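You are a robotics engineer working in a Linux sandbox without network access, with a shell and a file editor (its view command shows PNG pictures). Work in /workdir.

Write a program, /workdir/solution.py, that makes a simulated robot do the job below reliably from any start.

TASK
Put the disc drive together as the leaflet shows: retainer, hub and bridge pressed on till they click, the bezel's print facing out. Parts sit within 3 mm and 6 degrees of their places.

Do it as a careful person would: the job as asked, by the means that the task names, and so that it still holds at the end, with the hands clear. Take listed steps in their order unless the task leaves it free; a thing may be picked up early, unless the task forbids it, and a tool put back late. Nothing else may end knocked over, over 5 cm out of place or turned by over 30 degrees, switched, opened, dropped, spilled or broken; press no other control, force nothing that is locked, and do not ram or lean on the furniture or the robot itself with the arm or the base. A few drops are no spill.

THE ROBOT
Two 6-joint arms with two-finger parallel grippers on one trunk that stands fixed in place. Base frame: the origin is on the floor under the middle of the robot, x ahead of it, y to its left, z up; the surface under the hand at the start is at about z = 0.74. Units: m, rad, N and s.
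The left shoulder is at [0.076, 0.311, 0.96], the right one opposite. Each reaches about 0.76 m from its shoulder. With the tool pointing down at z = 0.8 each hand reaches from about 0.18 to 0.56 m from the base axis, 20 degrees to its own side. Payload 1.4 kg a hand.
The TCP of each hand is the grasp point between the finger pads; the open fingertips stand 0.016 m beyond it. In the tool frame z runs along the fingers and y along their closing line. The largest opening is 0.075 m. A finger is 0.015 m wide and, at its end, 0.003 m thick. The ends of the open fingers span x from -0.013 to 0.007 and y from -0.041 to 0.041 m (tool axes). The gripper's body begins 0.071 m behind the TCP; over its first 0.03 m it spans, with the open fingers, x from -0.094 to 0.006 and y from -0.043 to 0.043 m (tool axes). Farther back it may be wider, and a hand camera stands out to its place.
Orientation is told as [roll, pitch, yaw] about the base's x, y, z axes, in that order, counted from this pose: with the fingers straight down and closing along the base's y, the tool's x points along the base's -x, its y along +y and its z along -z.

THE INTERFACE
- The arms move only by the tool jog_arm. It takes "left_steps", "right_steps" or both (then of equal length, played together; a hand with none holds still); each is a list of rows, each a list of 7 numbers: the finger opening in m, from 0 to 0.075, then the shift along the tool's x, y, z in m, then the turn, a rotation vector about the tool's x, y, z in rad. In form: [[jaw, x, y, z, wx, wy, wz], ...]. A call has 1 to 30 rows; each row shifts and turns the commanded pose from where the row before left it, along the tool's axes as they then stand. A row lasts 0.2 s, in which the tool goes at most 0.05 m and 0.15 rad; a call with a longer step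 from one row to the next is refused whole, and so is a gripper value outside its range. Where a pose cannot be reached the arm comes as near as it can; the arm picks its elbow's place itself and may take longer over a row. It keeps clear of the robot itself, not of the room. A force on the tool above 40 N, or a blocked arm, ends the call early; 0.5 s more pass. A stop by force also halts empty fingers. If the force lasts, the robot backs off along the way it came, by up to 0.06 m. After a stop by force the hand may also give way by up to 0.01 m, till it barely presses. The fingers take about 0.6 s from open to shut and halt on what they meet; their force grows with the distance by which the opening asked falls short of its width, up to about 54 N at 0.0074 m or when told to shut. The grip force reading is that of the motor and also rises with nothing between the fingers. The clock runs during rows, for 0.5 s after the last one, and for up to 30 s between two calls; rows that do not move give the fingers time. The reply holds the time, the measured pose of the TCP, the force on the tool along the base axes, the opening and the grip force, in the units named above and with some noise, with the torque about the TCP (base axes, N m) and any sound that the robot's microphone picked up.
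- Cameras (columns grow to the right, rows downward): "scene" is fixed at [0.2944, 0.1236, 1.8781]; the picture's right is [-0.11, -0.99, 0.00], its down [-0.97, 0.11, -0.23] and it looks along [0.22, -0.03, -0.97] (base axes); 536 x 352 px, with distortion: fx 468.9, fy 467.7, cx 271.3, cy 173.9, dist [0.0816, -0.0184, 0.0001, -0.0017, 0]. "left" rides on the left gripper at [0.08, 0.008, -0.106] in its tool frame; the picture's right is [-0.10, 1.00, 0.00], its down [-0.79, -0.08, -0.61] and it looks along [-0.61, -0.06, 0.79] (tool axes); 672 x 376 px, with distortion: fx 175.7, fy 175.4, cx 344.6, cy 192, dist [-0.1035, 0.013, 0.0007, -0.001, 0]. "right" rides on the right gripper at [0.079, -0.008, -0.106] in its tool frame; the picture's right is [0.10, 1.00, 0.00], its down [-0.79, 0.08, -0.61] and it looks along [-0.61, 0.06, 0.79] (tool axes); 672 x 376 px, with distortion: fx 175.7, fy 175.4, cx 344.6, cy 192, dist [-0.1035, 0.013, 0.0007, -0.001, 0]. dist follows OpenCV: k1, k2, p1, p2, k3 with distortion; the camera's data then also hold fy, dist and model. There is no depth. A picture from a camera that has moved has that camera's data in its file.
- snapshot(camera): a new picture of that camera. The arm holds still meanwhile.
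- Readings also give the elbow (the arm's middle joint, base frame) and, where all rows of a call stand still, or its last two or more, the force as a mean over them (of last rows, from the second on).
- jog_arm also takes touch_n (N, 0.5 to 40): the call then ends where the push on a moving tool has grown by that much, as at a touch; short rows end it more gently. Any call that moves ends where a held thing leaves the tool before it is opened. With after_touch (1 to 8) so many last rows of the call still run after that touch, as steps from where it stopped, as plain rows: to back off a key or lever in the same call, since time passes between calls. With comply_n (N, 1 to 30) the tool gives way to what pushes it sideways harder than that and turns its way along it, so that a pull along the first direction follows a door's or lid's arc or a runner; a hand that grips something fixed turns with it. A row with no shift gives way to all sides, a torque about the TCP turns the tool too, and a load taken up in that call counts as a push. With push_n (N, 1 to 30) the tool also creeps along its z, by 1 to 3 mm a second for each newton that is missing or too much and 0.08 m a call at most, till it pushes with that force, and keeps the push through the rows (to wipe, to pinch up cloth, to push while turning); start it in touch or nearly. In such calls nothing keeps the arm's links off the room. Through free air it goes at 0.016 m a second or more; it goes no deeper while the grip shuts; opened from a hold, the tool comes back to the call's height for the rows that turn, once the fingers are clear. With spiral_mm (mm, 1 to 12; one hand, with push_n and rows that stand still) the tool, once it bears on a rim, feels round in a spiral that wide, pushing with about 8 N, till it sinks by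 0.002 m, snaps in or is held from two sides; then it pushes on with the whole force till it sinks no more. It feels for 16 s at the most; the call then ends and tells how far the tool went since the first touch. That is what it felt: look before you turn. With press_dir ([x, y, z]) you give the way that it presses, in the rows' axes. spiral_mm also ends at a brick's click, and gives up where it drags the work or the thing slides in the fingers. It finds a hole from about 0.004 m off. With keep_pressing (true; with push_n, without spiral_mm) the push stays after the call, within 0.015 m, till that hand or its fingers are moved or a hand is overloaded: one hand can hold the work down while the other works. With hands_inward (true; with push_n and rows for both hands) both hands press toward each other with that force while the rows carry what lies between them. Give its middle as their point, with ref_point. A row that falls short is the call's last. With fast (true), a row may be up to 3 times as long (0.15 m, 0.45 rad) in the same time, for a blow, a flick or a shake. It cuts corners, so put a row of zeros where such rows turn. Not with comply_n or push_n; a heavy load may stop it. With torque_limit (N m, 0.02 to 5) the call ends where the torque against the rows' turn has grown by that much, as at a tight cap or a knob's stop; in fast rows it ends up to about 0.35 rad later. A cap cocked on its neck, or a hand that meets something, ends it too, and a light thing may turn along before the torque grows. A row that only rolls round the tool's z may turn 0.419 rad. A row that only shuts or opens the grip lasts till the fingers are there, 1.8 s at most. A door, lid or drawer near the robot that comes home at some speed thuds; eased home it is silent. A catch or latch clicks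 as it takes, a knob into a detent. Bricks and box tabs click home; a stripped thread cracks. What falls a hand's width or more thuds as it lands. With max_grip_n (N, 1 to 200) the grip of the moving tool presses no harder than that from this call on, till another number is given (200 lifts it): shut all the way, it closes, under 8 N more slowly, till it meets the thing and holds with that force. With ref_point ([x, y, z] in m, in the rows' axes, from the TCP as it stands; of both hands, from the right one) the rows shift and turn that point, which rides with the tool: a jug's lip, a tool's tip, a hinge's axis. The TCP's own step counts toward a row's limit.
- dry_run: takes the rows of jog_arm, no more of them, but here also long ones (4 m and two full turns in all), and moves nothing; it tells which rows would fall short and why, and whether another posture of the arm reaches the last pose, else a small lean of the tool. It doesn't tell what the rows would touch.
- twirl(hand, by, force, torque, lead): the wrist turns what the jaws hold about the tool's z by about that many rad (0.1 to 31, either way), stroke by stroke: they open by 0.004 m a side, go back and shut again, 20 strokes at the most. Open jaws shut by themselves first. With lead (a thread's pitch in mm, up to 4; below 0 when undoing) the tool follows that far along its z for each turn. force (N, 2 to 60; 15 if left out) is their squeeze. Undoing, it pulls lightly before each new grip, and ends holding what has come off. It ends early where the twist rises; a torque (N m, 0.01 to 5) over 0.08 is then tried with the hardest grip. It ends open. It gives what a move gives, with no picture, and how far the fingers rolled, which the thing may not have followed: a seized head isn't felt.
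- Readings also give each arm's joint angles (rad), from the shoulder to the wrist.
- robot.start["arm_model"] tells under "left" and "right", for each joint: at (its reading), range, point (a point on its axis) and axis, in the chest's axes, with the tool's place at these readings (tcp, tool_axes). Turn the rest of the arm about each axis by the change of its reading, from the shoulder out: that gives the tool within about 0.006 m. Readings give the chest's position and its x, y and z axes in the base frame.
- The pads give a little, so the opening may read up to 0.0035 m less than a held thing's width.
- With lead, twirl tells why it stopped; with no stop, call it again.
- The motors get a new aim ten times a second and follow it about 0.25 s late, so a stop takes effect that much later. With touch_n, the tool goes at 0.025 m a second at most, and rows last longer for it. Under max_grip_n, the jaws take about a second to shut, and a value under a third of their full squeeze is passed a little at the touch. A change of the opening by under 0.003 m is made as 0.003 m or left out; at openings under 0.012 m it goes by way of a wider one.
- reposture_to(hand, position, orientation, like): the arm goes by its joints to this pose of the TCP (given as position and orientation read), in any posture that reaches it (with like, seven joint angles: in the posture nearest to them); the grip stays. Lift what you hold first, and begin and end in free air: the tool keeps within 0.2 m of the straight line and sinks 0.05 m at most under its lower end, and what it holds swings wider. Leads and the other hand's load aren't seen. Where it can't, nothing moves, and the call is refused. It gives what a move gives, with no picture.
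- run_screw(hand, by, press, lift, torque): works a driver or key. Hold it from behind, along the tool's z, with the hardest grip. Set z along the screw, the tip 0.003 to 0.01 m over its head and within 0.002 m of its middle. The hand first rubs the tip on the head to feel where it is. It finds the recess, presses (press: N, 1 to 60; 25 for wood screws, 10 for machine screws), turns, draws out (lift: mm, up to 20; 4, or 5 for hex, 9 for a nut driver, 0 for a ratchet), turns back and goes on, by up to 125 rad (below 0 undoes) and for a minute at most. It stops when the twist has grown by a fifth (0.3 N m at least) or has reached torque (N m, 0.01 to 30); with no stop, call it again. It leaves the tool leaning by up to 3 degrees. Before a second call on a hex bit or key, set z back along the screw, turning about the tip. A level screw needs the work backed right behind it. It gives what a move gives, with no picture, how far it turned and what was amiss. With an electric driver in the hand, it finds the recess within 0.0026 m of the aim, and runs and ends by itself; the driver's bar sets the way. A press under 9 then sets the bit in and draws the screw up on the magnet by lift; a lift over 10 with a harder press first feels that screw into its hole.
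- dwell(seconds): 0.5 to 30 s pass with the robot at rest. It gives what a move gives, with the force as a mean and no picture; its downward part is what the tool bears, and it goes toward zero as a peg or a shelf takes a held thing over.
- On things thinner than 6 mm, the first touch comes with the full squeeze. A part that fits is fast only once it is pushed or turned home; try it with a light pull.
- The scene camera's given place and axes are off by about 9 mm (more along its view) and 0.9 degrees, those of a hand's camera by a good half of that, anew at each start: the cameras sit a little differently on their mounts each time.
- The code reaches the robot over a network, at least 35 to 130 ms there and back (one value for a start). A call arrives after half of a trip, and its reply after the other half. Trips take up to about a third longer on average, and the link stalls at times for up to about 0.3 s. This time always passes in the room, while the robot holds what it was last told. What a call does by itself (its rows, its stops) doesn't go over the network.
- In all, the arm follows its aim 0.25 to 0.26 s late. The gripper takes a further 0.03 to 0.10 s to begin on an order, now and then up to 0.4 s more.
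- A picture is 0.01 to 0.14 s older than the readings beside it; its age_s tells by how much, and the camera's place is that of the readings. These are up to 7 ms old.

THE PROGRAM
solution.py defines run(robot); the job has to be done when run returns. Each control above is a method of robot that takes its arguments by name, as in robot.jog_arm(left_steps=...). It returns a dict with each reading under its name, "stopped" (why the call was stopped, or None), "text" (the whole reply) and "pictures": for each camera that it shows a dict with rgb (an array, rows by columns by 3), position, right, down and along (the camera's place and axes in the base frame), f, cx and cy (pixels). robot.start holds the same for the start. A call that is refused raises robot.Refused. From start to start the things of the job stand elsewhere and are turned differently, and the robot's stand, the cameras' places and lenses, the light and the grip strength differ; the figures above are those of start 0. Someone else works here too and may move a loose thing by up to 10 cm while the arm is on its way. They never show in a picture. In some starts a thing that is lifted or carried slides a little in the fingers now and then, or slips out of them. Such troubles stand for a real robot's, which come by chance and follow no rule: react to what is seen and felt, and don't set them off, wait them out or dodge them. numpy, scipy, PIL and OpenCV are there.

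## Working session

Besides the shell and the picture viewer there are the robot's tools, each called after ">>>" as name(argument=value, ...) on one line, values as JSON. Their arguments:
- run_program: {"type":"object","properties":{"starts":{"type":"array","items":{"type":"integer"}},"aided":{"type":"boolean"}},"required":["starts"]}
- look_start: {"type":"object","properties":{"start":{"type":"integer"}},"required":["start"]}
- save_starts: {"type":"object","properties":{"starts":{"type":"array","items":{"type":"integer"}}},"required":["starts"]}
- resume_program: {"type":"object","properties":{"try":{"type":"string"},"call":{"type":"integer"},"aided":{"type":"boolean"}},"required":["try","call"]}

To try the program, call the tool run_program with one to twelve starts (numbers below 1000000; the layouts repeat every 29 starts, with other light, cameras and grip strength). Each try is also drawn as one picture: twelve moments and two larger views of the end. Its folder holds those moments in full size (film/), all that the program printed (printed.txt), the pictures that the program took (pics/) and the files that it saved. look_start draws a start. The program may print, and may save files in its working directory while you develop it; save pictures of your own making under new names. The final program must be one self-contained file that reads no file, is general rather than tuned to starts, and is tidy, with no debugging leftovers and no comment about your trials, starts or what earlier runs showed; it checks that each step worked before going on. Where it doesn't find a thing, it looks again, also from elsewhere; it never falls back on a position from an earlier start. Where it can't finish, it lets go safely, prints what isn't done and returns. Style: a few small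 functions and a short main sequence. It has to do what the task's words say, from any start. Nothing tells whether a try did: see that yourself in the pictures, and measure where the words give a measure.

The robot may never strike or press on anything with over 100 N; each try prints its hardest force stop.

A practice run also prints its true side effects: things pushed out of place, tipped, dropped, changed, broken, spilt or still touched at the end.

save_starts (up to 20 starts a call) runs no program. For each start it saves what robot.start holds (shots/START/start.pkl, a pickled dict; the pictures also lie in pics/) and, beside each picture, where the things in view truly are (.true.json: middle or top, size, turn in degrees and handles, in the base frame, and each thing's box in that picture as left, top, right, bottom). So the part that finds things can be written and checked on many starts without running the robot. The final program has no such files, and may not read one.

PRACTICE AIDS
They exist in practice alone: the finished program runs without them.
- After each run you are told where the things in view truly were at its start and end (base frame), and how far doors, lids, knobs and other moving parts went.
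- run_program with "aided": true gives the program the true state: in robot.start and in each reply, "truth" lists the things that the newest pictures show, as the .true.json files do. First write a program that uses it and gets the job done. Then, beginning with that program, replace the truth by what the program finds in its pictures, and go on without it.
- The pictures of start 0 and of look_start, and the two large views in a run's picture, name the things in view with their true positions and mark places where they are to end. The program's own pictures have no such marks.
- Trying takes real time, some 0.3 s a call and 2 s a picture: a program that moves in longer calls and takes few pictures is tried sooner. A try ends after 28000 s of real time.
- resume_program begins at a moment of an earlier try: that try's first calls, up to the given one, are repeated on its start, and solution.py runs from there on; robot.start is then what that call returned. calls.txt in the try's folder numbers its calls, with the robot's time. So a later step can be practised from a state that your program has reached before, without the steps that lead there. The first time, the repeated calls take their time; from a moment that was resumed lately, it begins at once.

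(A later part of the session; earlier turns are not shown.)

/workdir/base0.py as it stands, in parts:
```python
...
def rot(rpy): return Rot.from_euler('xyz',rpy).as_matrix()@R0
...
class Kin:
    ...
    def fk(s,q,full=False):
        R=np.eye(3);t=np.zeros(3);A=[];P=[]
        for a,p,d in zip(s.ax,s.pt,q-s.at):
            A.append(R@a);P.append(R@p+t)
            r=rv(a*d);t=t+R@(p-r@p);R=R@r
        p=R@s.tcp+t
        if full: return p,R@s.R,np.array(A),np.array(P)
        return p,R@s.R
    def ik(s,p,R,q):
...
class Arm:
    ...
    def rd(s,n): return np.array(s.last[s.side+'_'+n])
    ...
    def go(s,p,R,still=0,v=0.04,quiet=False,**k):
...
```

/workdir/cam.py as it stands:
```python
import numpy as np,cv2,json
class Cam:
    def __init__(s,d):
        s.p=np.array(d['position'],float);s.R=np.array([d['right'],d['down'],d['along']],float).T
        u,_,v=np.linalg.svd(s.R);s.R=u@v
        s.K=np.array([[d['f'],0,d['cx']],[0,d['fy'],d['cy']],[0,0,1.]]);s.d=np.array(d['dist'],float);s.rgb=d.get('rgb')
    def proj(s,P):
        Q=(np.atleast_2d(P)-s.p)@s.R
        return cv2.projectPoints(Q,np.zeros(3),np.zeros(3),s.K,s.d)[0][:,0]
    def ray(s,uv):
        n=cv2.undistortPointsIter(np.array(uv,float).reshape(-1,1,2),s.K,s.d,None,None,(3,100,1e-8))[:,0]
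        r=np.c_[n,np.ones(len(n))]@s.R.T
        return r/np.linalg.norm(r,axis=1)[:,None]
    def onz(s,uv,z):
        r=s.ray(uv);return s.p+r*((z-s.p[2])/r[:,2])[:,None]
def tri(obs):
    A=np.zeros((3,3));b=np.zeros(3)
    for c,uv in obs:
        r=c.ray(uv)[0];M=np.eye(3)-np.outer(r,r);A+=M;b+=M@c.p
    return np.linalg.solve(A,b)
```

View /workdir/v/b.png

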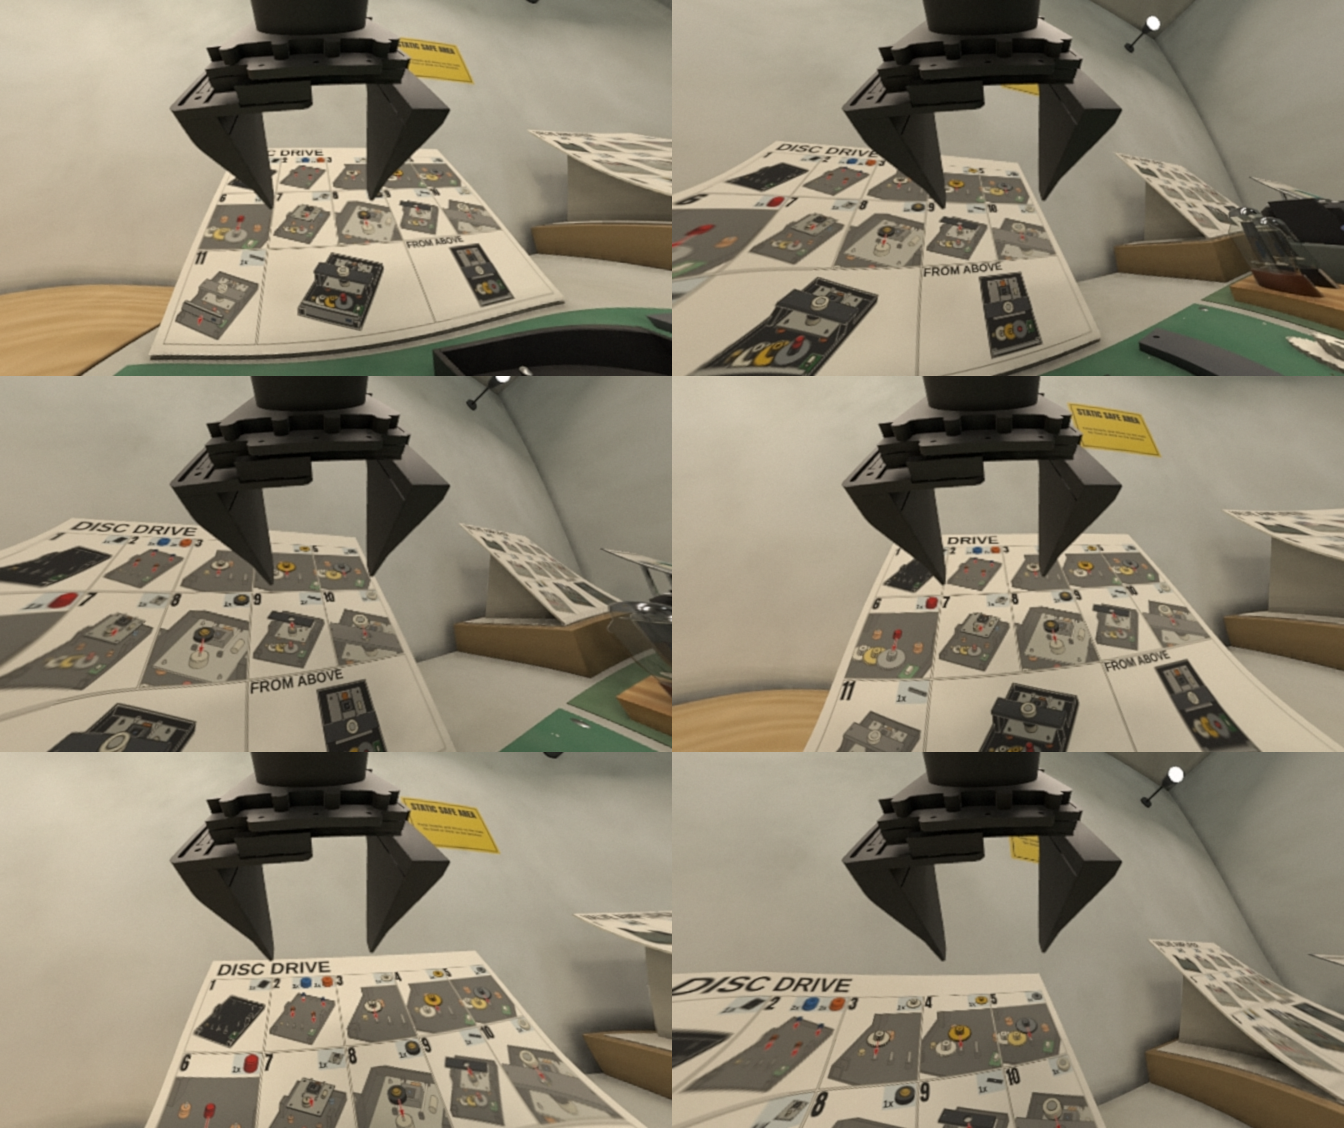

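```bash
cd /workdir; cat > leaf.py <<'E'
from cam import *
import glob
S=3600;W,H=1600,1300
def grid(o,u,v):
    a,b=np.meshgrid((np.arange(W)-W/2)/S,(np.arange(H)-H/2)/S)
    return o+a[...,None]*u+b[...,None]*v
def fproj(c,P):
    Q=(P-c.p)@c.R;x=Q[...,0]/Q[...,2];y=Q[...,1]/Q[...,2];r=x*x+y*y;k1,k2,p1,p2,_=c.d
    g=1+k1*r+k2*r*r
    u=(x*g+2*p1*x*y+p2*(r+2*x*x))*c.K[0,0]+c.K[0,2];v=(y*g+p1*(r+2*y*y)+2*p2*x*y)*c.K[1,1]+c.K[1,2]
    u[Q[...,2]<0.01]=-100
    return np.dstack([u,v]).astype(np.float32)
views=[]
for run,o in [('005_start5',[0.808,0.219,0.873])]:
  fs=sorted(glob.glob(f'runs/{run}/pics/*left.png'))[1:]
  st=np.array([cv2.imread(f) for f in fs]);m=(np.percentile(st.mean(3),80,axis=0)<115).astype(np.uint8);m[:150]=0
  m=1-cv2.dilate(m,np.ones((9,9)))
  for f in fs:
    c=Cam(json.load(open(f[:-3]+'json')));im=cv2.imread(f)
    mp=fproj(c,grid(np.array(o),np.array([0,-1,0]),np.array([-0.64,0,-0.77])))
    views.append((im,m.astype(np.float32),mp))
sift=cv2.SIFT_create(contrastThreshold=0.02)
acc=np.zeros((H,W,3));wt=np.zeros((H,W))+1e-12
def add(im,m,mp,acc,wt):
    w=cv2.remap(im,mp,None,cv2.INTER_LANCZOS4)
    m=m.copy();m[:3]=m[-3:]=0;m[:,:3]=m[:,-3:]=0
    k=cv2.remap(m,mp,None,cv2.INTER_NEAREST)
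    g=np.gradient(mp,axis=(0,1));sc=np.minimum(np.linalg.norm(g[0],axis=2),np.linalg.norm(g[1],axis=2))
    k=k*np.clip(sc,0,0.7)**5;acc+=w*k[...,None];wt+=k
order=[9,8,7,0,1,2,3,4,5,6,10,11,12,13]
add(*views[9],acc,wt)
for i in order[1:]:
    im,m,mp=views[i];ref=(acc/wt[...,None]).astype(np.uint8)
    w=cv2.remap(im,mp,None,cv2.INTER_CUBIC);k=cv2.remap(m,mp,None,cv2.INTER_NEAREST).astype(np.uint8)
    k1,d1=sift.detectAndCompute(ref,None);k2,d2=sift.detectAndCompute(w,k)
    ms=[a for a,b in cv2.BFMatcher().knnMatch(d2,d1,k=2) if a.distance<0.8*b.distance]
    Hm,inl=cv2.findHomography(np.float32([k2[a.queryIdx].pt for a in ms]),np.float32([k1[a.trainIdx].pt for a in ms]),cv2.RANSAC,3)
    print(i,inl.sum())
    if inl.sum()>25:add(im,m,cv2.warpPerspective(mp,Hm,(W,H),borderValue=(-1e4,-1e4)),acc,wt)
o=(acc/wt[...,None]);o=o+1.0*(o-cv2.GaussianBlur(o,(0,0),2.5))
cv2.imwrite('v/leaf.png',255*np.clip(o/210,0,1)**0.8)
E
python3 leaf.py
```

```text
8 327
7 257
0 191
1 290
2 299
3 165
4 92
5 191
6 253
10 212
11 157
12 87
13 65
numpy/linalg/_linalg.py:2828: RuntimeWarning: overflow encountered in multiply
  s = (x.conj() * x).real
[ WARN:0@22.467] global loadsave.cpp:1063 imwrite_ Unsupported depth image for selected encoder is fallbacked to CV_8U.
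```

View /workdir/v/leaf.png

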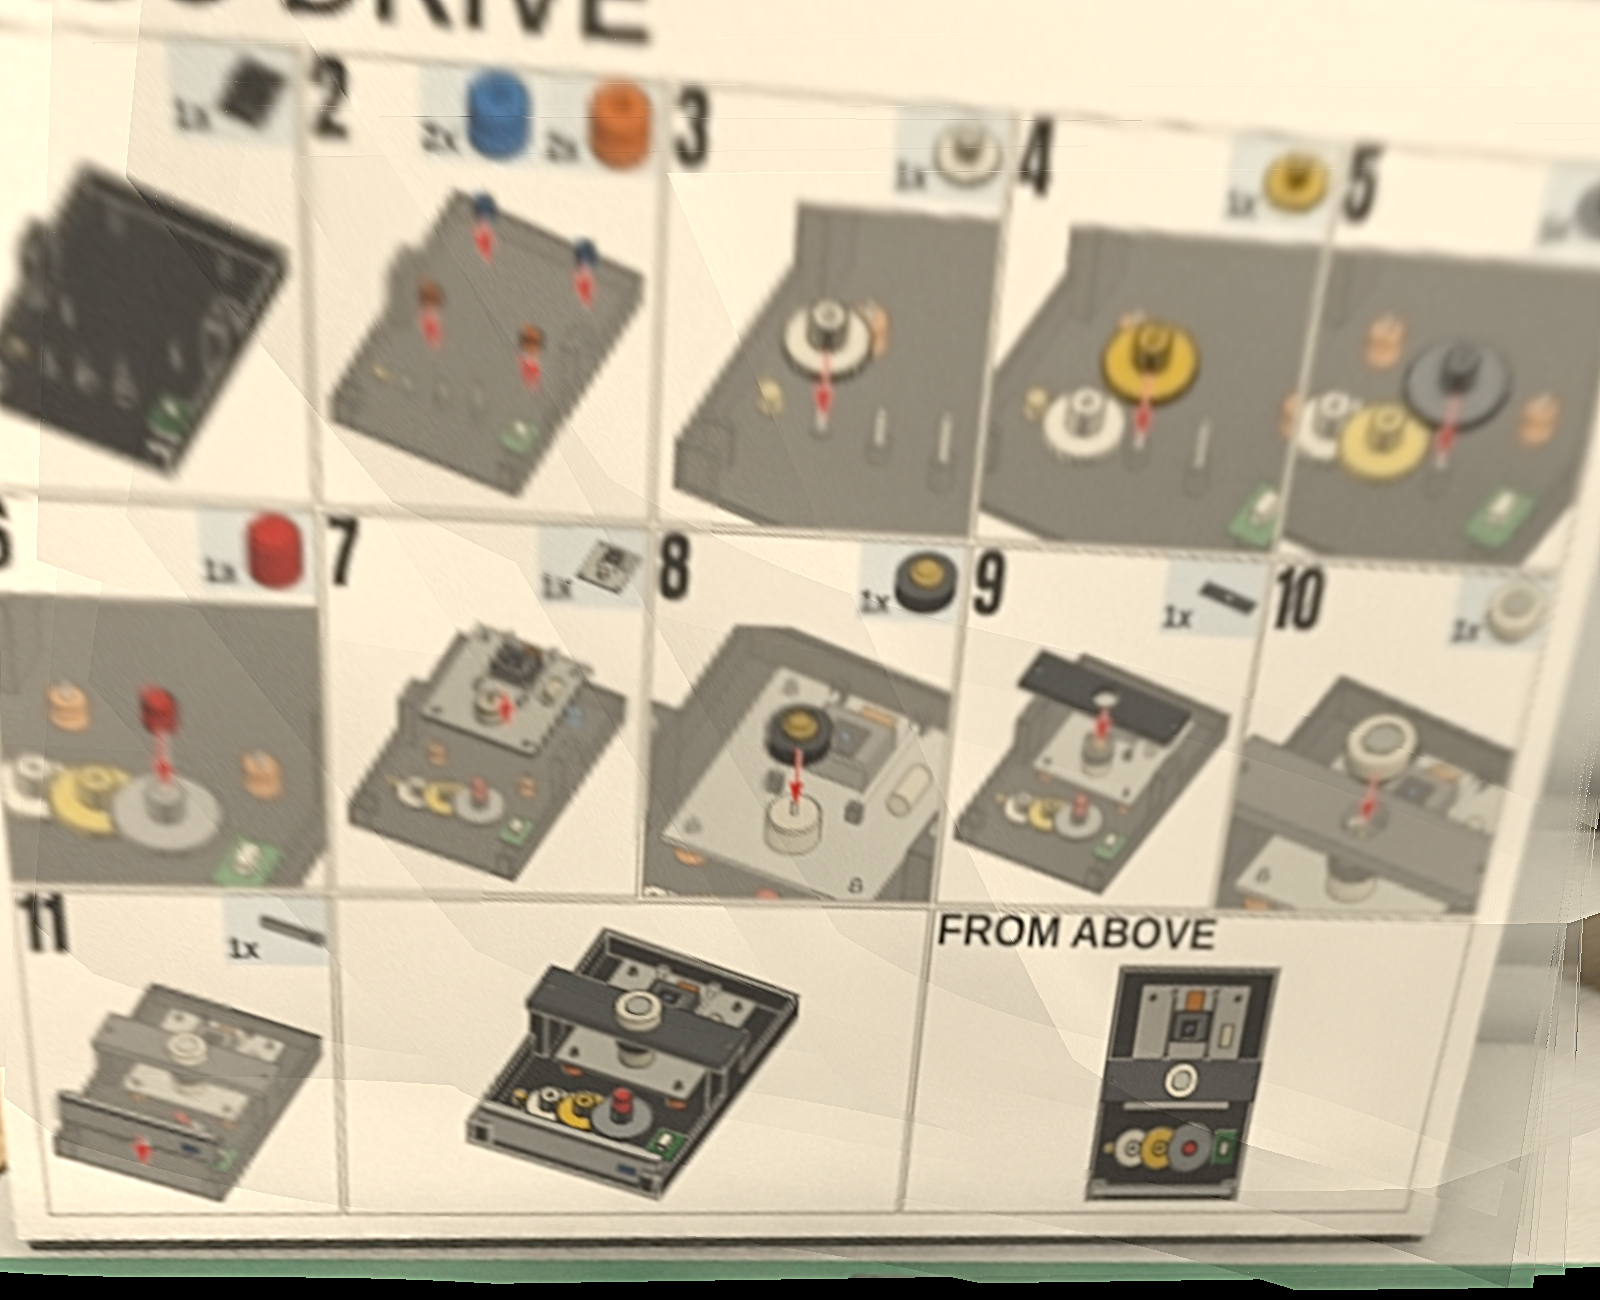

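```bash
cd /workdir
cp base0.py solution.py; cat >> solution.py <<'E'
def run(robot):
    L=Arm(robot,'left');R=Arm(robot,'right')
    R.go([0.3,-0.35,0.97],rot([0,0,0]),quiet=True)
    log=[]
    t=time.time()
    for p,Rr in [([0.40,0.05,0.88],rot([0,0,-0.6])),([0.56,0.1,0.9],rot([0,-0.5,-0.4]))]:
        L.go(p,Rr,quiet=True)
        q0,_=L.k.ik(np.array(p),Rr,L.rd('joint angles')[J])
        sg=np.array([1,1,-1,1,1,1])
        seq=list(np.arange(0,45,3))+list(np.arange(45,-45,-3))+list(np.arange(-45,45,3))+[45,45,45]
        for d in seq:
            q=q0+sg*d*1e-3
            L.go(*L.k.fk(q),quiet=True)
            log.append((q,L.last))
    print(time.time()-t,len(log))
    pickle.dump((robot.start,log),open('log.pkl','wb'))
E
```

```text
(no output)
```

>>> run_program(starts=[5], aided=true)

```text
start 5: the program ran to its end; ended at 134 s after 159 calls; force stops 0; side effects: none; picture: runs/006_start5/film.png
truly, at the start (base frame, m): drive frame middle [0.554, 0.147, 0.768], turned -93.0 degrees; orange damper middle [0.463, 0.334, 0.747], turned -170.0 degrees; orange damper middle [0.42, 0.033, 0.747], turned 4.0 degrees; blue damper middle [0.496, 0.018, 0.747], turned -105.0 degrees; blue damper middle [0.417, 0.435, 0.747], turned -149.0 degrees; white gear middle [0.619, -0.124, 0.748], turned -97.0 degrees; yellow gear middle [0.388, -0.127, 0.748], turned 108.0 degrees; grey gear middle [0.31, 0.013, 0.747], turned -18.0 degrees; laser deck middle [0.598, 0.37, 0.752], turned 86.0 degrees; white disc clamp middle [0.291, -0.103, 0.748], turned -14.0 degrees; front bezel middle [0.459, -0.069, 0.755], turned 88.0 degrees; red gear retainer middle [0.397, 0.207, 0.747], turned -86.0 degrees; black spindle hub middle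 [0.468, 0.409, 0.748], turned 132.0 degrees; clamp bridge middle [0.612, -0.032, 0.745], turned -173.0 degrees; small red valve middle [0.454, -0.231, 0.784], turned -82.0 degrees; small red valve middle [0.518, -0.231, 0.784], turned -102.0 degrees
truly, at the end (base frame, m): drive frame middle [0.554, 0.147, 0.768], turned -93.0 degrees; orange damper middle [0.463, 0.334, 0.747], turned -170.0 degrees; orange damper middle [0.42, 0.033, 0.747], turned 4.0 degrees; blue damper middle [0.496, 0.018, 0.747], turned -105.0 degrees; blue damper middle [0.417, 0.435, 0.747], turned -149.0 degrees; white gear middle [0.619, -0.124, 0.748], turned -97.0 degrees; yellow gear middle [0.388, -0.127, 0.748], turned 108.0 degrees; grey gear middle [0.31, 0.013, 0.747], turned -18.0 degrees; laser deck middle [0.598, 0.37, 0.752], turned 86.0 degrees; white disc clamp middle [0.291, -0.103, 0.748], turned -14.0 degrees; front bezel middle [0.459, -0.069, 0.755], turned 88.0 degrees; red gear retainer middle [0.397, 0.207, 0.747], turned -86.0 degrees; black spindle hub middle [0.468, 0.409, 0.748], turned 132.0 degrees; clamp bridge middle [0.612, -0.032, 0.745], turned -173.0 degrees; small red valve middle [0.454, -0.231, 0.784], turned -82.0 degrees; blue can capacitor middle [0.518, -0.295, 0.79], turned -72.0 degrees
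89.63104224205017 156
```

```bash
cd /workdir; ls runs; python3 -c "import matplotlib; print(matplotlib.__version__)"; python3 -c "
import pkgutil;print([m.name for m in pkgutil.iter_modules() if 'site-packages' in str(m.module_finder)])"
```

```text
002_start1
004_start11
005_start11
005_start5
006_start5
['OpenGL', 'PIL', 'absl', 'etils', 'fsspec', 'glfw', 'importlib_resources', 'mujoco', 'numpy', 'scipy', 'typing_extensions', 'zipp']Traceback (most recent call last):
  File "<string>", line 1, in <module>
    import matplotlib; print(matplotlib.__version__)
    ^^^^^^^^^^^^^^^^^
ModuleNotFoundError: No module named 'matplotlib'
```

```bash
cd /workdir; cat > plot.py <<'E'
import numpy as np,cv2
COL=[(200,0,0),(0,0,220),(0,150,0),(0,150,220),(180,0,180),(120,120,0),(0,0,0)]
def panel(series,title='',w=400,h=300,line=True):
    im=np.full((h,w,3),255,np.uint8)
    X=np.concatenate([s[0] for s in series]);Y=np.concatenate([s[1] for s in series])
    x0,x1,y0,y1=np.nanmin(X),np.nanmax(X),np.nanmin(Y),np.nanmax(Y);x1+=1e-9;y1+=1e-9
    f=lambda x,y:(int(40+(x-x0)/(x1-x0)*(w-50)),int(h-20-(y-y0)/(y1-y0)*(h-40)))
    def ticks(a,b):
        st=10**np.floor(np.log10((b-a)/4));st*=[k for k in (1,2,5,10) if (b-a)/(st*k)<8][0]
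        return np.arange(np.ceil(a/st),np.floor(b/st)+1)*st
    for x in ticks(x0,x1): cv2.line(im,f(x,y0),f(x,y1),(225,)*3);cv2.putText(im,f'{x:g}',(f(x,y0)[0]-8,h-5),0,0.35,(0,0,0))
    for y in ticks(y0,y1): cv2.line(im,f(x0,y),f(x1,y),(225,)*3);cv2.putText(im,f'{y:g}',(2,f(x0,y)[1]+4),0,0.35,(0,0,0))
    for i,(x,y) in enumerate(series):
        P=[f(a,b) for a,b in zip(x,y) if np.isfinite(a+b)]
        if line:cv2.polylines(im,[np.array(P)],False,COL[i%7],1,cv2.LINE_AA)
        for p in P:cv2.circle(im,p,2,COL[i%7],-1)
    cv2.putText(im,title,(45,14),0,0.45,(0,0,0))
    return im
def grid(ims,n,f='v/b.png'):
    ims=list(ims)
    while len(ims)%n:ims.append(np.zeros_like(ims[0]))
    cv2.imwrite(f,np.vstack([np.hstack(ims[i:i+n]) for i in range(0,len(ims),n)]))
E
python3 -c "
from plot import *;from kin import *;import pickle
st,log=pickle.load(open('runs/006_start5/log.pkl','rb'));k=Kin(st,'left')
qc=np.array([l[0] for l in log]);qj=np.array([l[1]['left_joint angles'] for l in log])[:,J]
qr=np.array([k.ik(np.array(l[1]['left_position']),rot(l[1]['left_orientation']),l[0])[0] for l in log])
print((qr-qj).std(0),(qr-qj).mean(0))
ims=[]
for j in range(6):
    ims.append(panel([(1e3*(qc[a:a+78,j]-qc[a,j]),1e3*(qr[a:a+78,j]-qc[a,j])) for a in (0,78)],f'j{j}'))
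grid(ims,3)
"
```

```text
[0.000653   0.00100657 0.00185687 0.0014182  0.00082503 0.0008268 ] [ 9.09180729e-06  5.92831339e-04 -4.36983091e-04 -2.97127198e-04
 -1.17537155e-04 -1.60378335e-04]
```

View /workdir/v/b.png

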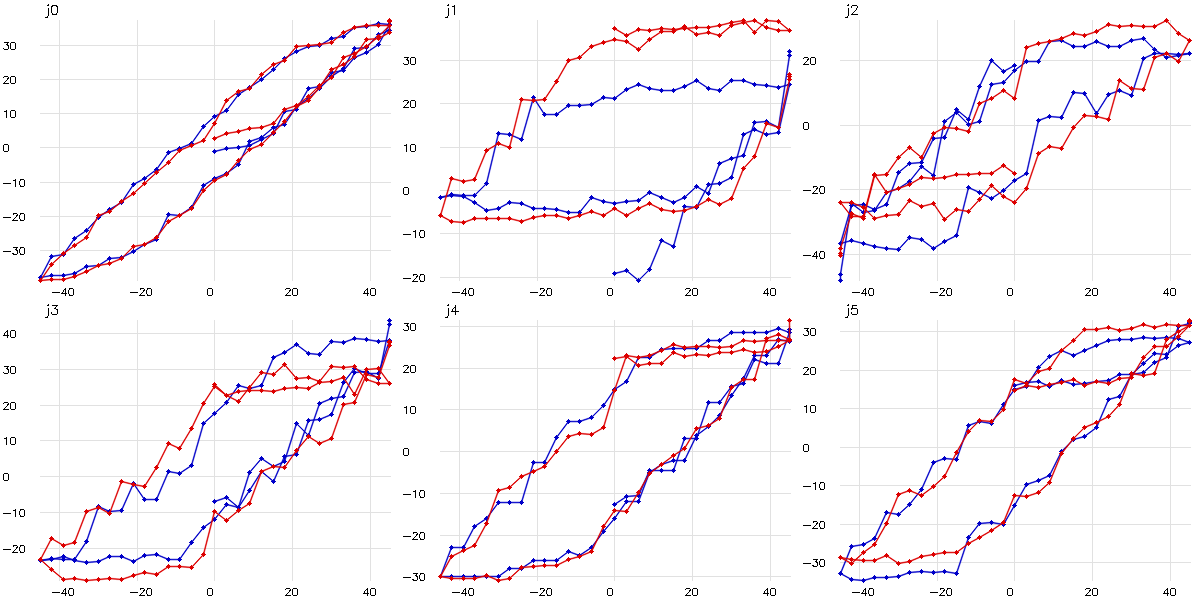

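```bash
cd /workdir; python3 -c "
from plot import *;from kin import *;import pickle
np.set_printoptions(precision=1,suppress=True,linewidth=150)
st,log=pickle.load(open('runs/006_start5/log.pkl','rb'));k=Kin(st,'left')
qc=np.array([l[0] for l in log]);qj=np.array([l[1]['left_joint angles'] for l in log])[:,J]
P=np.array([l[1]['left_position'] for l in log]);O=np.array([l[1]['left_orientation'] for l in log])
for i in list(range(14,24))+list(range(62,78)): print(i,round(1e3*(qc[i,0]-qc[0,0])),(1e3*(qj[i]-qc[0])).round().astype(int),1e3*(P[i]-P[0]),1e3*(O[i]-O[0]),log[i][1]['clock'],log[i][1]['left_wrist_force'])
print(np.array([l[1]['right_position'] for l in log]).std(0)*1e3,np.array([l[1]['right_orientation'] for l in log]).std(0)*1e3,np.array([l[1]['right_joint angles'] for l in log]).std(0)*1e3)
print(np.array([l[1]['right_position'] for l in log])[[0,1,2,3,4,5,6,50,100,150]]*1e3)
"
```

```text
14 42 [ 30  13 -24  28  21  27] [-4.8 -6.4 -2.5] [ 35.  23. -21.] 16.3 [-6.5, 5.9, -0.9]
15 45 [ 36  24 -37  39  28  27] [-5.6 -7.3 -4.1] [ 43.  31. -26.] 17.1 [-8.9, 9.2, -1.9]
16 42 [ 36  24 -37  39  29  28] [-5.7 -7.2 -4. ] [ 44.  31. -25.] 17.9 [-6.6, 6.1, -0.6]
17 39 [ 34  24 -37  39  28  28] [-5.5 -7.1 -4. ] [ 43.  31. -24.] 18.7 [-5.9, 5.4, -1.1]
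18 36 [ 34  25 -37  39  28  28] [-5.4 -7.1 -4. ] [ 43.  31. -24.] 19.5 [-7.4, 4.9, -1.4]
19 33 [ 32  24 -36  37  28  27] [-4.4 -6.4 -4.2] [ 43.  30. -21.] 20.3 [-2.0, 2.3, -0.1]
20 30 [ 30  24 -36  37  28  27] [-4.2 -6.2 -4.2] [ 43.  30. -21.] 21.1 [-3.2, 3.0, 0.5]
21 27 [ 30  24 -36  35  26  27] [-3.8 -5.8 -4.2] [ 41.  28. -19.] 21.9 [0.2, -0.6, 0.3]
22 24 [ 30  24 -36  35  26  27] [-3.7 -5.8 -4.2] [ 41.  28. -19.] 22.7 [2.3, -1.9, 1.8]
23 21 [ 29  24 -36  35  26  27] [-3.6 -5.5 -4.3] [ 39.  30. -19.] 23.5 [-1.8, 1.5, 0.2]
62 6 [ -4  -2  15  -8 -12  -8] [ 2.1  1.9 -5.7] [  1.   9. -21.] 55.9 [-4.0, 4.1, -0.3]
63 9 [ 3 -2  6 -1 -5 -7] [ 1.5  0.3 -3.6] [  8.   9. -26.] 56.6 [-6.2, 6.9, -2.4]
64 12 [ 3 -2  3  4 -4 -1] [ 0.7  0.3 -2.8] [ 10.  11. -21.] 57.5 [-6.9, 6.3, -1.6]
65 15 [ 6 -2  1  6 -2  0] [-0.2 -0.5 -3.2] [ 11.  11. -21.] 58.3 [-8.5, 6.5, -1.9]
66 18 [ 6 -2  3  4 -2  2] [-0.3 -1.  -3. ] [ 11.  11. -21.] 59.1 [-5.2, 5.8, -1.0]
67 21 [ 11  -1 -11  13   3   4] [ 0.2 -3.  -0.1] [ 17.   7. -24.] 60.0 [-8.1, 7.0, -1.1]
68 24 [ 15  -1 -11  11   5  11] [-0.2 -3.8 -0.2] [ 19.   5. -19.] 60.8 [-4.1, 3.8, -0.5]
69 27 [ 17   6 -17  21   9  13] [-1.9 -3.6 -1.6] [ 22.  16. -21.] 61.8 [-8.7, 7.4, -1.3]
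70 30 [ 20   6 -17  20  14  18] [-2.3 -4.4 -1.6] [ 27.  16. -19.] 62.6 [-8.0, 6.7, -1.0]
71 33 [ 22   6 -17  21  16  18] [-2.5 -4.8 -1.6] [ 31.  16. -21.] 63.6 [-8.2, 8.1, -1.1]
72 36 [ 29  15 -24  28  22  21] [-4.  -5.6 -3.1] [ 37.  24. -24.] 64.6 [-9.0, 7.7, -1.2]
73 39 [ 29  15 -25  28  22  25] [-4.1 -5.8 -3.1] [ 37.  24. -23.] 65.4 [-7.7, 7.4, -1.3]
74 42 [ 32  15 -25  28  26  32] [-5.  -6.8 -3.2] [ 41.  23. -19.] 66.2 [-6.6, 6.7, -0.8]
75 45 [ 34  31 -46  44  26  32] [-4.9 -7.6 -4.7] [ 41.  33. -19.] 67.2 [-7.3, 7.4, -1.3]
76 45 [ 37  31 -46  42  29  32] [-5.3 -8.3 -4.6] [ 44.  33. -22.] 68.0 [-3.3, 3.7, -0.6]
77 45 [ 37  31 -46  42  29  32] [-5.3 -8.3 -4.6] [ 44.  33. -22.] 68.8 [-3.2, 4.2, 0.0]
[0.7 0.3 0.4] [0.6 1.1 1.1] [0.  3.6 0.  2.2 1.  0.9 1.1]
[[ 304.6 -351.9  967.6]
 [ 304.6 -351.9  967.6]
 [ 304.5 -351.9  967.6]
 [ 304.5 -351.9  967.6]
 [ 304.5 -351.9  967.6]
 [ 304.4 -351.8  967.6]
 [ 304.4 -351.8  967.6]
 [ 303.1 -351.3  968.1]
 [ 302.3 -351.   968.2]
 [ 302.2 -351.1  968.9]]
```

```bash
cd /workdir; python3 -c "
from plot import *;import pickle
out=[]
for s in range(40):
    d=pickle.load(open(f'shots/{s}/start.pkl','rb'));o=f'{s}:'
    for c in ['left','right']:
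        g=d['pictures'][c]['rgb'].mean(2).astype(np.float32)
        n=np.median(np.abs(g-cv2.GaussianBlur(g,(0,0),1.5)))*1.48
        gm=lambda g:np.hypot(cv2.Sobel(g,5,1,0),cv2.Sobel(g,5,0,1))
        sh=np.percentile(gm(g),99.5)/np.percentile(gm(cv2.GaussianBlur(g,(0,0),1.5)),99.5)
        o+=f' [b{np.percentile(g,80):.0f} n{n:.1f} s{sh:.2f}]'
    out.append(o)
for i in range(0,40,3):print('   '.join(out[i:i+3]))
"
```

```text
0: [b127 n1.8 s1.81] [b134 n2.5 s1.82]   1: [b137 n1.9 s1.68] [b167 n1.2 s1.90]   2: [b135 n1.9 s1.65] [b166 n2.1 s1.65]
3: [b199 n1.0 s1.68] [b203 n1.6 s1.65]   4: [b163 n2.2 s1.94] [b175 n1.8 s1.78]   5: [b173 n1.3 s1.73] [b171 n1.7 s1.70]
6: [b142 n1.6 s1.50] [b153 n2.0 s1.98]   7: [b143 n1.2 s1.75] [b142 n2.6 s1.63]   8: [b167 n1.7 s1.74] [b135 n1.1 s2.06]
9: [b169 n1.9 s1.56] [b153 n2.6 s1.82]   10: [b149 n1.5 s1.79] [b156 n1.8 s1.62]   11: [b162 n2.6 s1.59] [b255 n1.3 s1.77]
12: [b156 n2.5 s1.50] [b171 n1.1 s1.89]   13: [b147 n2.4 s1.80] [b162 n1.9 s2.01]   14: [b123 n2.4 s1.75] [b145 n2.7 s1.81]
15: [b161 n1.0 s1.85] [b153 n2.3 s1.69]   16: [b151 n1.7 s1.83] [b197 n2.3 s1.56]   17: [b176 n1.7 s1.71] [b159 n1.3 s2.01]
18: [b156 n1.2 s1.72] [b169 n1.1 s1.87]   19: [b164 n1.3 s1.99] [b174 n1.3 s1.82]   20: [b169 n1.1 s1.78] [b182 n1.0 s1.80]
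21: [b165 n2.7 s1.89] [b159 n2.1 s1.84]   22: [b159 n1.5 s1.58] [b165 n1.9 s1.95]   23: [b143 n2.7 s1.81] [b169 n2.3 s1.82]
24: [b141 n0.9 s1.58] [b167 n2.1 s1.62]   25: [b163 n1.0 s1.77] [b159 n2.6 s1.98]   26: [b184 n1.5 s1.85] [b159 n3.0 s1.91]
27: [b154 n1.1 s1.67] [b133 n2.3 s1.54]   28: [b144 n2.0 s1.65] [b146 n1.0 s1.73]   29: [b170 n2.0 s1.55] [b203 n1.9 s1.66]
30: [b182 n1.2 s1.83] [b148 n2.3 s2.03]   31: [b165 n1.0 s1.59] [b170 n2.5 s1.73]   32: [b159 n1.3 s1.95] [b175 n1.0 s1.50]
33: [b151 n1.6 s1.54] [b156 n1.8 s1.82]   34: [b168 n1.4 s1.73] [b186 n1.3 s1.86]   35: [b142 n2.3 s1.73] [b138 n1.5 s1.70]
36: [b149 n1.4 s1.64] [b175 n1.0 s1.74]   37: [b153 n1.0 s1.81] [b181 n1.9 s1.98]   38: [b180 n2.1 s1.70] [b190 n2.2 s1.75]
39: [b188 n2.5 s1.82] [b167 n1.5 s1.62]
```

```bash
cd /workdir; cp base0.py solution.py; cat >> solution.py <<'E'
def run(robot):
    L=Arm(robot,'left');R=Arm(robot,'right')
    T={t['name']:t for t in robot.start['truth']}
    log=[]
    def snap(a,tag):
        r=robot.snapshot(camera=a.side);log.append((tag,a.side,a.last,r,(a.p,a.R)));return r
    def go(a,p,Rr,**k):
        if a.k.ik(np.array(p),Rr,a.rd('joint angles')[J])[1]>1e-4 or a.k.ik(np.array(p),Rr,a.rd('joint angles')[J])[0][2]<0.5: return False
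        a.go(p,Rr,still=1,quiet=True,**k);return True
    go(R,[0.25,-0.2,0.97],rot([0,0,0]))
    for jaw in [0.06,0.04,0.02,0.012,0.0,0.075]:
        L.jaw=R.jaw=jaw;go(L,L.p,L.R);snap(L,'jaw');go(R,R.p,R.R);snap(R,'jaw')
    f=np.array(T['drive frame']['centre'])
    go(L,[0.45,0.15,0.92],rot([0,0,0]))
    for yaw,pitch,pts in [(0,0,[(-0.1,0,0.9),(-0.1,0,0.82),(-0.05,0,0.82)]),(0,-0.3,[(-0.05,0,0.82),(0.0,0,0.83),(0.04,0,0.83)]),(0,-0.5,[(0.08,0,0.83),(-0.08,0,0.83)]),
                          (-0.9,-0.2,[(-0.05,0.04,0.85),(0.0,0.04,0.85)]),(-1.6,0,[(0.0,0.04,0.85),(0.0,0.0,0.85),(-0.06,0.0,0.84),(-0.06,-0.06,0.84)]),(-2.3,0,[(-0.06,-0.02,0.85),(0.0,0.02,0.85)]),
                          (-0.8,0.2,[(-0.1,0,0.85)]),(0.7,0,[(-0.05,0,0.85)]),(1.55,0,[(-0.05,0,0.84),(-0.05,0.07,0.84),(0.01,0.04,0.85),(0.03,0.08,0.85)])]:
        for dx,dy,z in pts:
            if go(L,[f[0]+dx,f[1]+dy,z],rot([0,pitch,yaw])): snap(L,'drive frame')
            else: print('skip',yaw,pitch,dx,dy,z)
    go(L,[0.3,0.3,0.92],rot([0,0,0]))
    for n,t in T.items():
        if n=='drive frame' or 'valve' in n or 'cap' in n or 'caddy' in n: continue
        c=np.array(t['centre']);a=L if c[1]>-0.06 else R
        b=np.array([0.06,0.3 if a is L else -0.3]);r=np.linalg.norm(c[:2]-b);az=np.arctan2(*(c[:2]-b)[::-1])
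        for yaw,pitch in ([(0,0),(0,-0.5),(1.5,0),(-1.5,0)] if n in('laser deck','clamp bridge','front bezel') else [(0,0),(0,-0.6)]):
            for back in np.arange(0.01,0.15,0.01):
                p=np.array([c[0]-back*np.cos(az),c[1]-back*np.sin(az),0.88])
                if go(a,p,rot([0,pitch,az+yaw])):
                    near=np.all(np.abs(p-f)[:2]<[0.16,0.13])
                    go(a,p-[0,0,0.05 if near else 0.095],a.R);snap(a,n);go(a,p,a.R);break
        go(a,[0.3,b[1]*0.7,0.92],rot([0,0,0]))
    pickle.dump((robot.start,log),open('log.pkl','wb'))
E
```

```text
(no output)
```

>>> run_program(starts=[15,19], aided=true)

```text
start 15: the program ran to its end; ended at 199 s after 171 calls; force stops 0; side effects: none; picture: runs/007_start15/film.png
truly, at the start (base frame, m): drive frame middle [0.548, 0.14, 0.768], turned -90.0 degrees; orange damper middle [0.269, 0.316, 0.745], turned -170.0 degrees; orange damper middle [0.404, 0.225, 0.747], turned -68.0 degrees; blue damper middle [0.478, 0.254, 0.747], turned -162.0 degrees; blue damper middle [0.392, 0.025, 0.745], turned 140.0 degrees; white gear middle [0.416, -0.031, 0.748], turned 158.0 degrees; yellow gear middle [0.306, -0.084, 0.747], turned -118.0 degrees; grey gear middle [0.346, 0.249, 0.747], turned -56.0 degrees; laser deck middle [0.573, 0.346, 0.752], turned 164.0 degrees; white disc clamp middle [0.604, -0.165, 0.749], turned 77.0 degrees; front bezel middle [0.643, -0.031, 0.755], turned -102.0 degrees; red gear retainer middle [0.395, -0.091, 0.746], turned -176.0 degrees; black spindle hub middle [0.339, 0.117, 0.746], turned -169.0 degrees; clamp bridge middle [0.521, -0.048, 0.745], turned 50.0 degrees; small red valve middle [0.454, -0.231, 0.784], turned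 -82.0 degrees; small red valve middle [0.518, -0.231, 0.784], turned -102.0 degrees
truly, at the end (base frame, m): drive frame middle [0.548, 0.14, 0.768], turned -90.0 degrees; orange damper middle [0.269, 0.316, 0.745], turned -170.0 degrees; orange damper middle [0.404, 0.225, 0.747], turned -68.0 degrees; blue damper middle [0.478, 0.254, 0.747], turned -162.0 degrees; blue damper middle [0.392, 0.025, 0.745], turned 140.0 degrees; white gear middle [0.416, -0.031, 0.748], turned 158.0 degrees; yellow gear middle [0.306, -0.084, 0.747], turned -118.0 degrees; grey gear middle [0.346, 0.249, 0.747], turned -56.0 degrees; laser deck middle [0.574, 0.344, 0.752], turned 164.0 degrees; white disc clamp middle [0.604, -0.165, 0.749], turned 77.0 degrees; front bezel middle [0.643, -0.031, 0.755], turned -102.0 degrees; red gear retainer middle [0.395, -0.091, 0.746], turned -176.0 degrees; black spindle hub middle [0.339, 0.117, 0.746], turned -169.0 degrees; clamp bridge middle [0.521, -0.048, 0.745], turned 50.0 degrees; small red valve middle [0.454, -0.231, 0.784], turned -82.0 degrees; small red valve middle [0.518, -0.231, 0.784], turned -102.0 degrees
skip 0 -0.3 0.04 0 0.83
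skip -1.6 0 0.0 0.0 0.85
skip 1.55 0 0.03 0.08 0.85

start 19: the program ran to its end; ended at 188 s after 156 calls; force stops 1, the hardest at 40 N; side effects: none; picture: runs/007_start19/film.png
truly, at the start (base frame, m): drive frame middle [0.555, 0.106, 0.768], turned -95.0 degrees; orange damper middle [0.464, 0.363, 0.747], turned 128.0 degrees; orange damper middle [0.33, 0.089, 0.745], turned 125.0 degrees; blue damper middle [0.328, 0.245, 0.745], turned -77.0 degrees; blue damper middle [0.583, 0.387, 0.747], turned 71.0 degrees; white gear middle [0.34, -0.031, 0.747], turned -76.0 degrees; yellow gear middle [0.358, -0.164, 0.747], turned -24.0 degrees; grey gear middle [0.431, -0.045, 0.748], turned 119.0 degrees; laser deck middle [0.553, 0.273, 0.752], turned -176.0 degrees; white disc clamp middle [0.297, -0.167, 0.748], turned 83.0 degrees; front bezel middle [0.655, -0.109, 0.755], turned -93.0 degrees; red gear retainer middle [0.701, -0.206, 0.747], turned 65.0 degrees; black spindle hub middle [0.368, 0.326, 0.746], turned 42.0 degrees; clamp bridge middle [0.6, -0.15, 0.745], turned -85.0 degrees; small red valve middle [0.454, -0.281, 0.784], turned -82.0 degrees; blue can capacitor middle [0.518, -0.345, 0.79], turned -72.0 degrees
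truly, at the end (base frame, m): drive frame middle [0.555, 0.106, 0.768], turned -95.0 degrees; orange damper middle [0.464, 0.363, 0.747], turned 128.0 degrees; orange damper middle [0.33, 0.089, 0.745], turned 125.0 degrees; blue damper middle [0.328, 0.245, 0.745], turned -77.0 degrees; blue damper middle [0.583, 0.387, 0.747], turned 71.0 degrees; white gear middle [0.34, -0.031, 0.747], turned -76.0 degrees; yellow gear middle [0.358, -0.164, 0.747], turned -24.0 degrees; grey gear middle [0.431, -0.045, 0.748], turned 119.0 degrees; laser deck middle [0.553, 0.273, 0.752], turned -176.0 degrees; white disc clamp middle [0.297, -0.167, 0.748], turned 83.0 degrees; front bezel middle [0.655, -0.109, 0.755], turned -93.0 degrees; red gear retainer middle [0.701, -0.206, 0.747], turned 65.0 degrees; black spindle hub middle [0.368, 0.326, 0.746], turned 42.0 degrees; clamp bridge middle [0.6, -0.15, 0.745], turned -85.0 degrees; small red valve middle [0.454, -0.281, 0.784], turned -82.0 degrees; small red valve middle [0.518, -0.281, 0.784], turned -102.0 degrees
skip 0 0 -0.05 0 0.82
skip 0 -0.3 0.04 0 0.83
skip 0 -0.5 0.08 0 0.83
skip -0.9 -0.2 0.0 0.04 0.85
skip -1.6 0 0.0 0.04 0.85
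skip -1.6 0 0.0 0.0 0.85
skip -1.6 0 -0.06 -0.06 0.84
skip -0.8 0.2 -0.1 0 0.85
skip 1.55 0 -0.05 0 0.84
skip 1.55 0 -0.05 0.07 0.84
skip 1.55 0 0.01 0.04 0.85
skip 1.55 0 0.03 0.08 0.85
```

```bash
cd /workdir; ls -l --time-style=full-iso runs/007*/log.pkl; python3 -c "
from plot import *;import pickle
st,log=pickle.load(open('runs/007_start15/log.pkl','rb'))
print([(i,l[0]) for i,l in enumerate(log)])
ims=[l[3]['pictures'][l[1]]['rgb'][::-1,::-1,::-1] for l in log if l[0]=='drive frame']
grid([(255*(ims[i]/255.)**0.6).astype(np.uint8) for i in [0,2,4,6,10,12,16,17]],2)
"
```

```text
-rw-r--r-- 1 agent agent 44179202 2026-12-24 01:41:25.708495445 +0000 runs/007_start15/log.pkl
-rw-r--r-- 1 agent agent 38060440 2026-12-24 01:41:13.284496003 +0000 runs/007_start19/log.pkl
[(0, 'jaw'), (1, 'jaw'), (2, 'jaw'), (3, 'jaw'), (4, 'jaw'), (5, 'jaw'), (6, 'jaw'), (7, 'jaw'), (8, 'jaw'), (9, 'jaw'), (10, 'jaw'), (11, 'jaw'), (12, 'drive frame'), (13, 'drive frame'), (14, 'drive frame'), (15, 'drive frame'), (16, 'drive frame'), (17, 'drive frame'), (18, 'drive frame'), (19, 'drive frame'), (20, 'drive frame'), (21, 'drive frame'), (22, 'drive frame'), (23, 'drive frame'), (24, 'drive frame'), (25, 'drive frame'), (26, 'drive frame'), (27, 'drive frame'), (28, 'drive frame'), (29, 'drive frame'), (30, 'drive frame'), (31, 'orange damper'), (32, 'orange damper'), (33, 'blue damper'), (34, 'blue damper'), (35, 'white gear'), (36, 'white gear'), (37, 'yellow gear'), (38, 'yellow gear'), (39, 'grey gear'), (40, 'grey gear'), (41, 'laser deck'), (42, 'laser deck'), (43, 'laser deck'), (44, 'laser deck'), (45, 'white disc clamp'), (46, 'white disc clamp'), (47, 'front bezel'), (48, 'red gear retainer'), (49, 'red gear retainer'), (50, 'black spindle hub'), (51, 'black spindle hub'), (52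, 'clamp bridge'), (53, 'clamp bridge'), (54, 'clamp bridge')]
```

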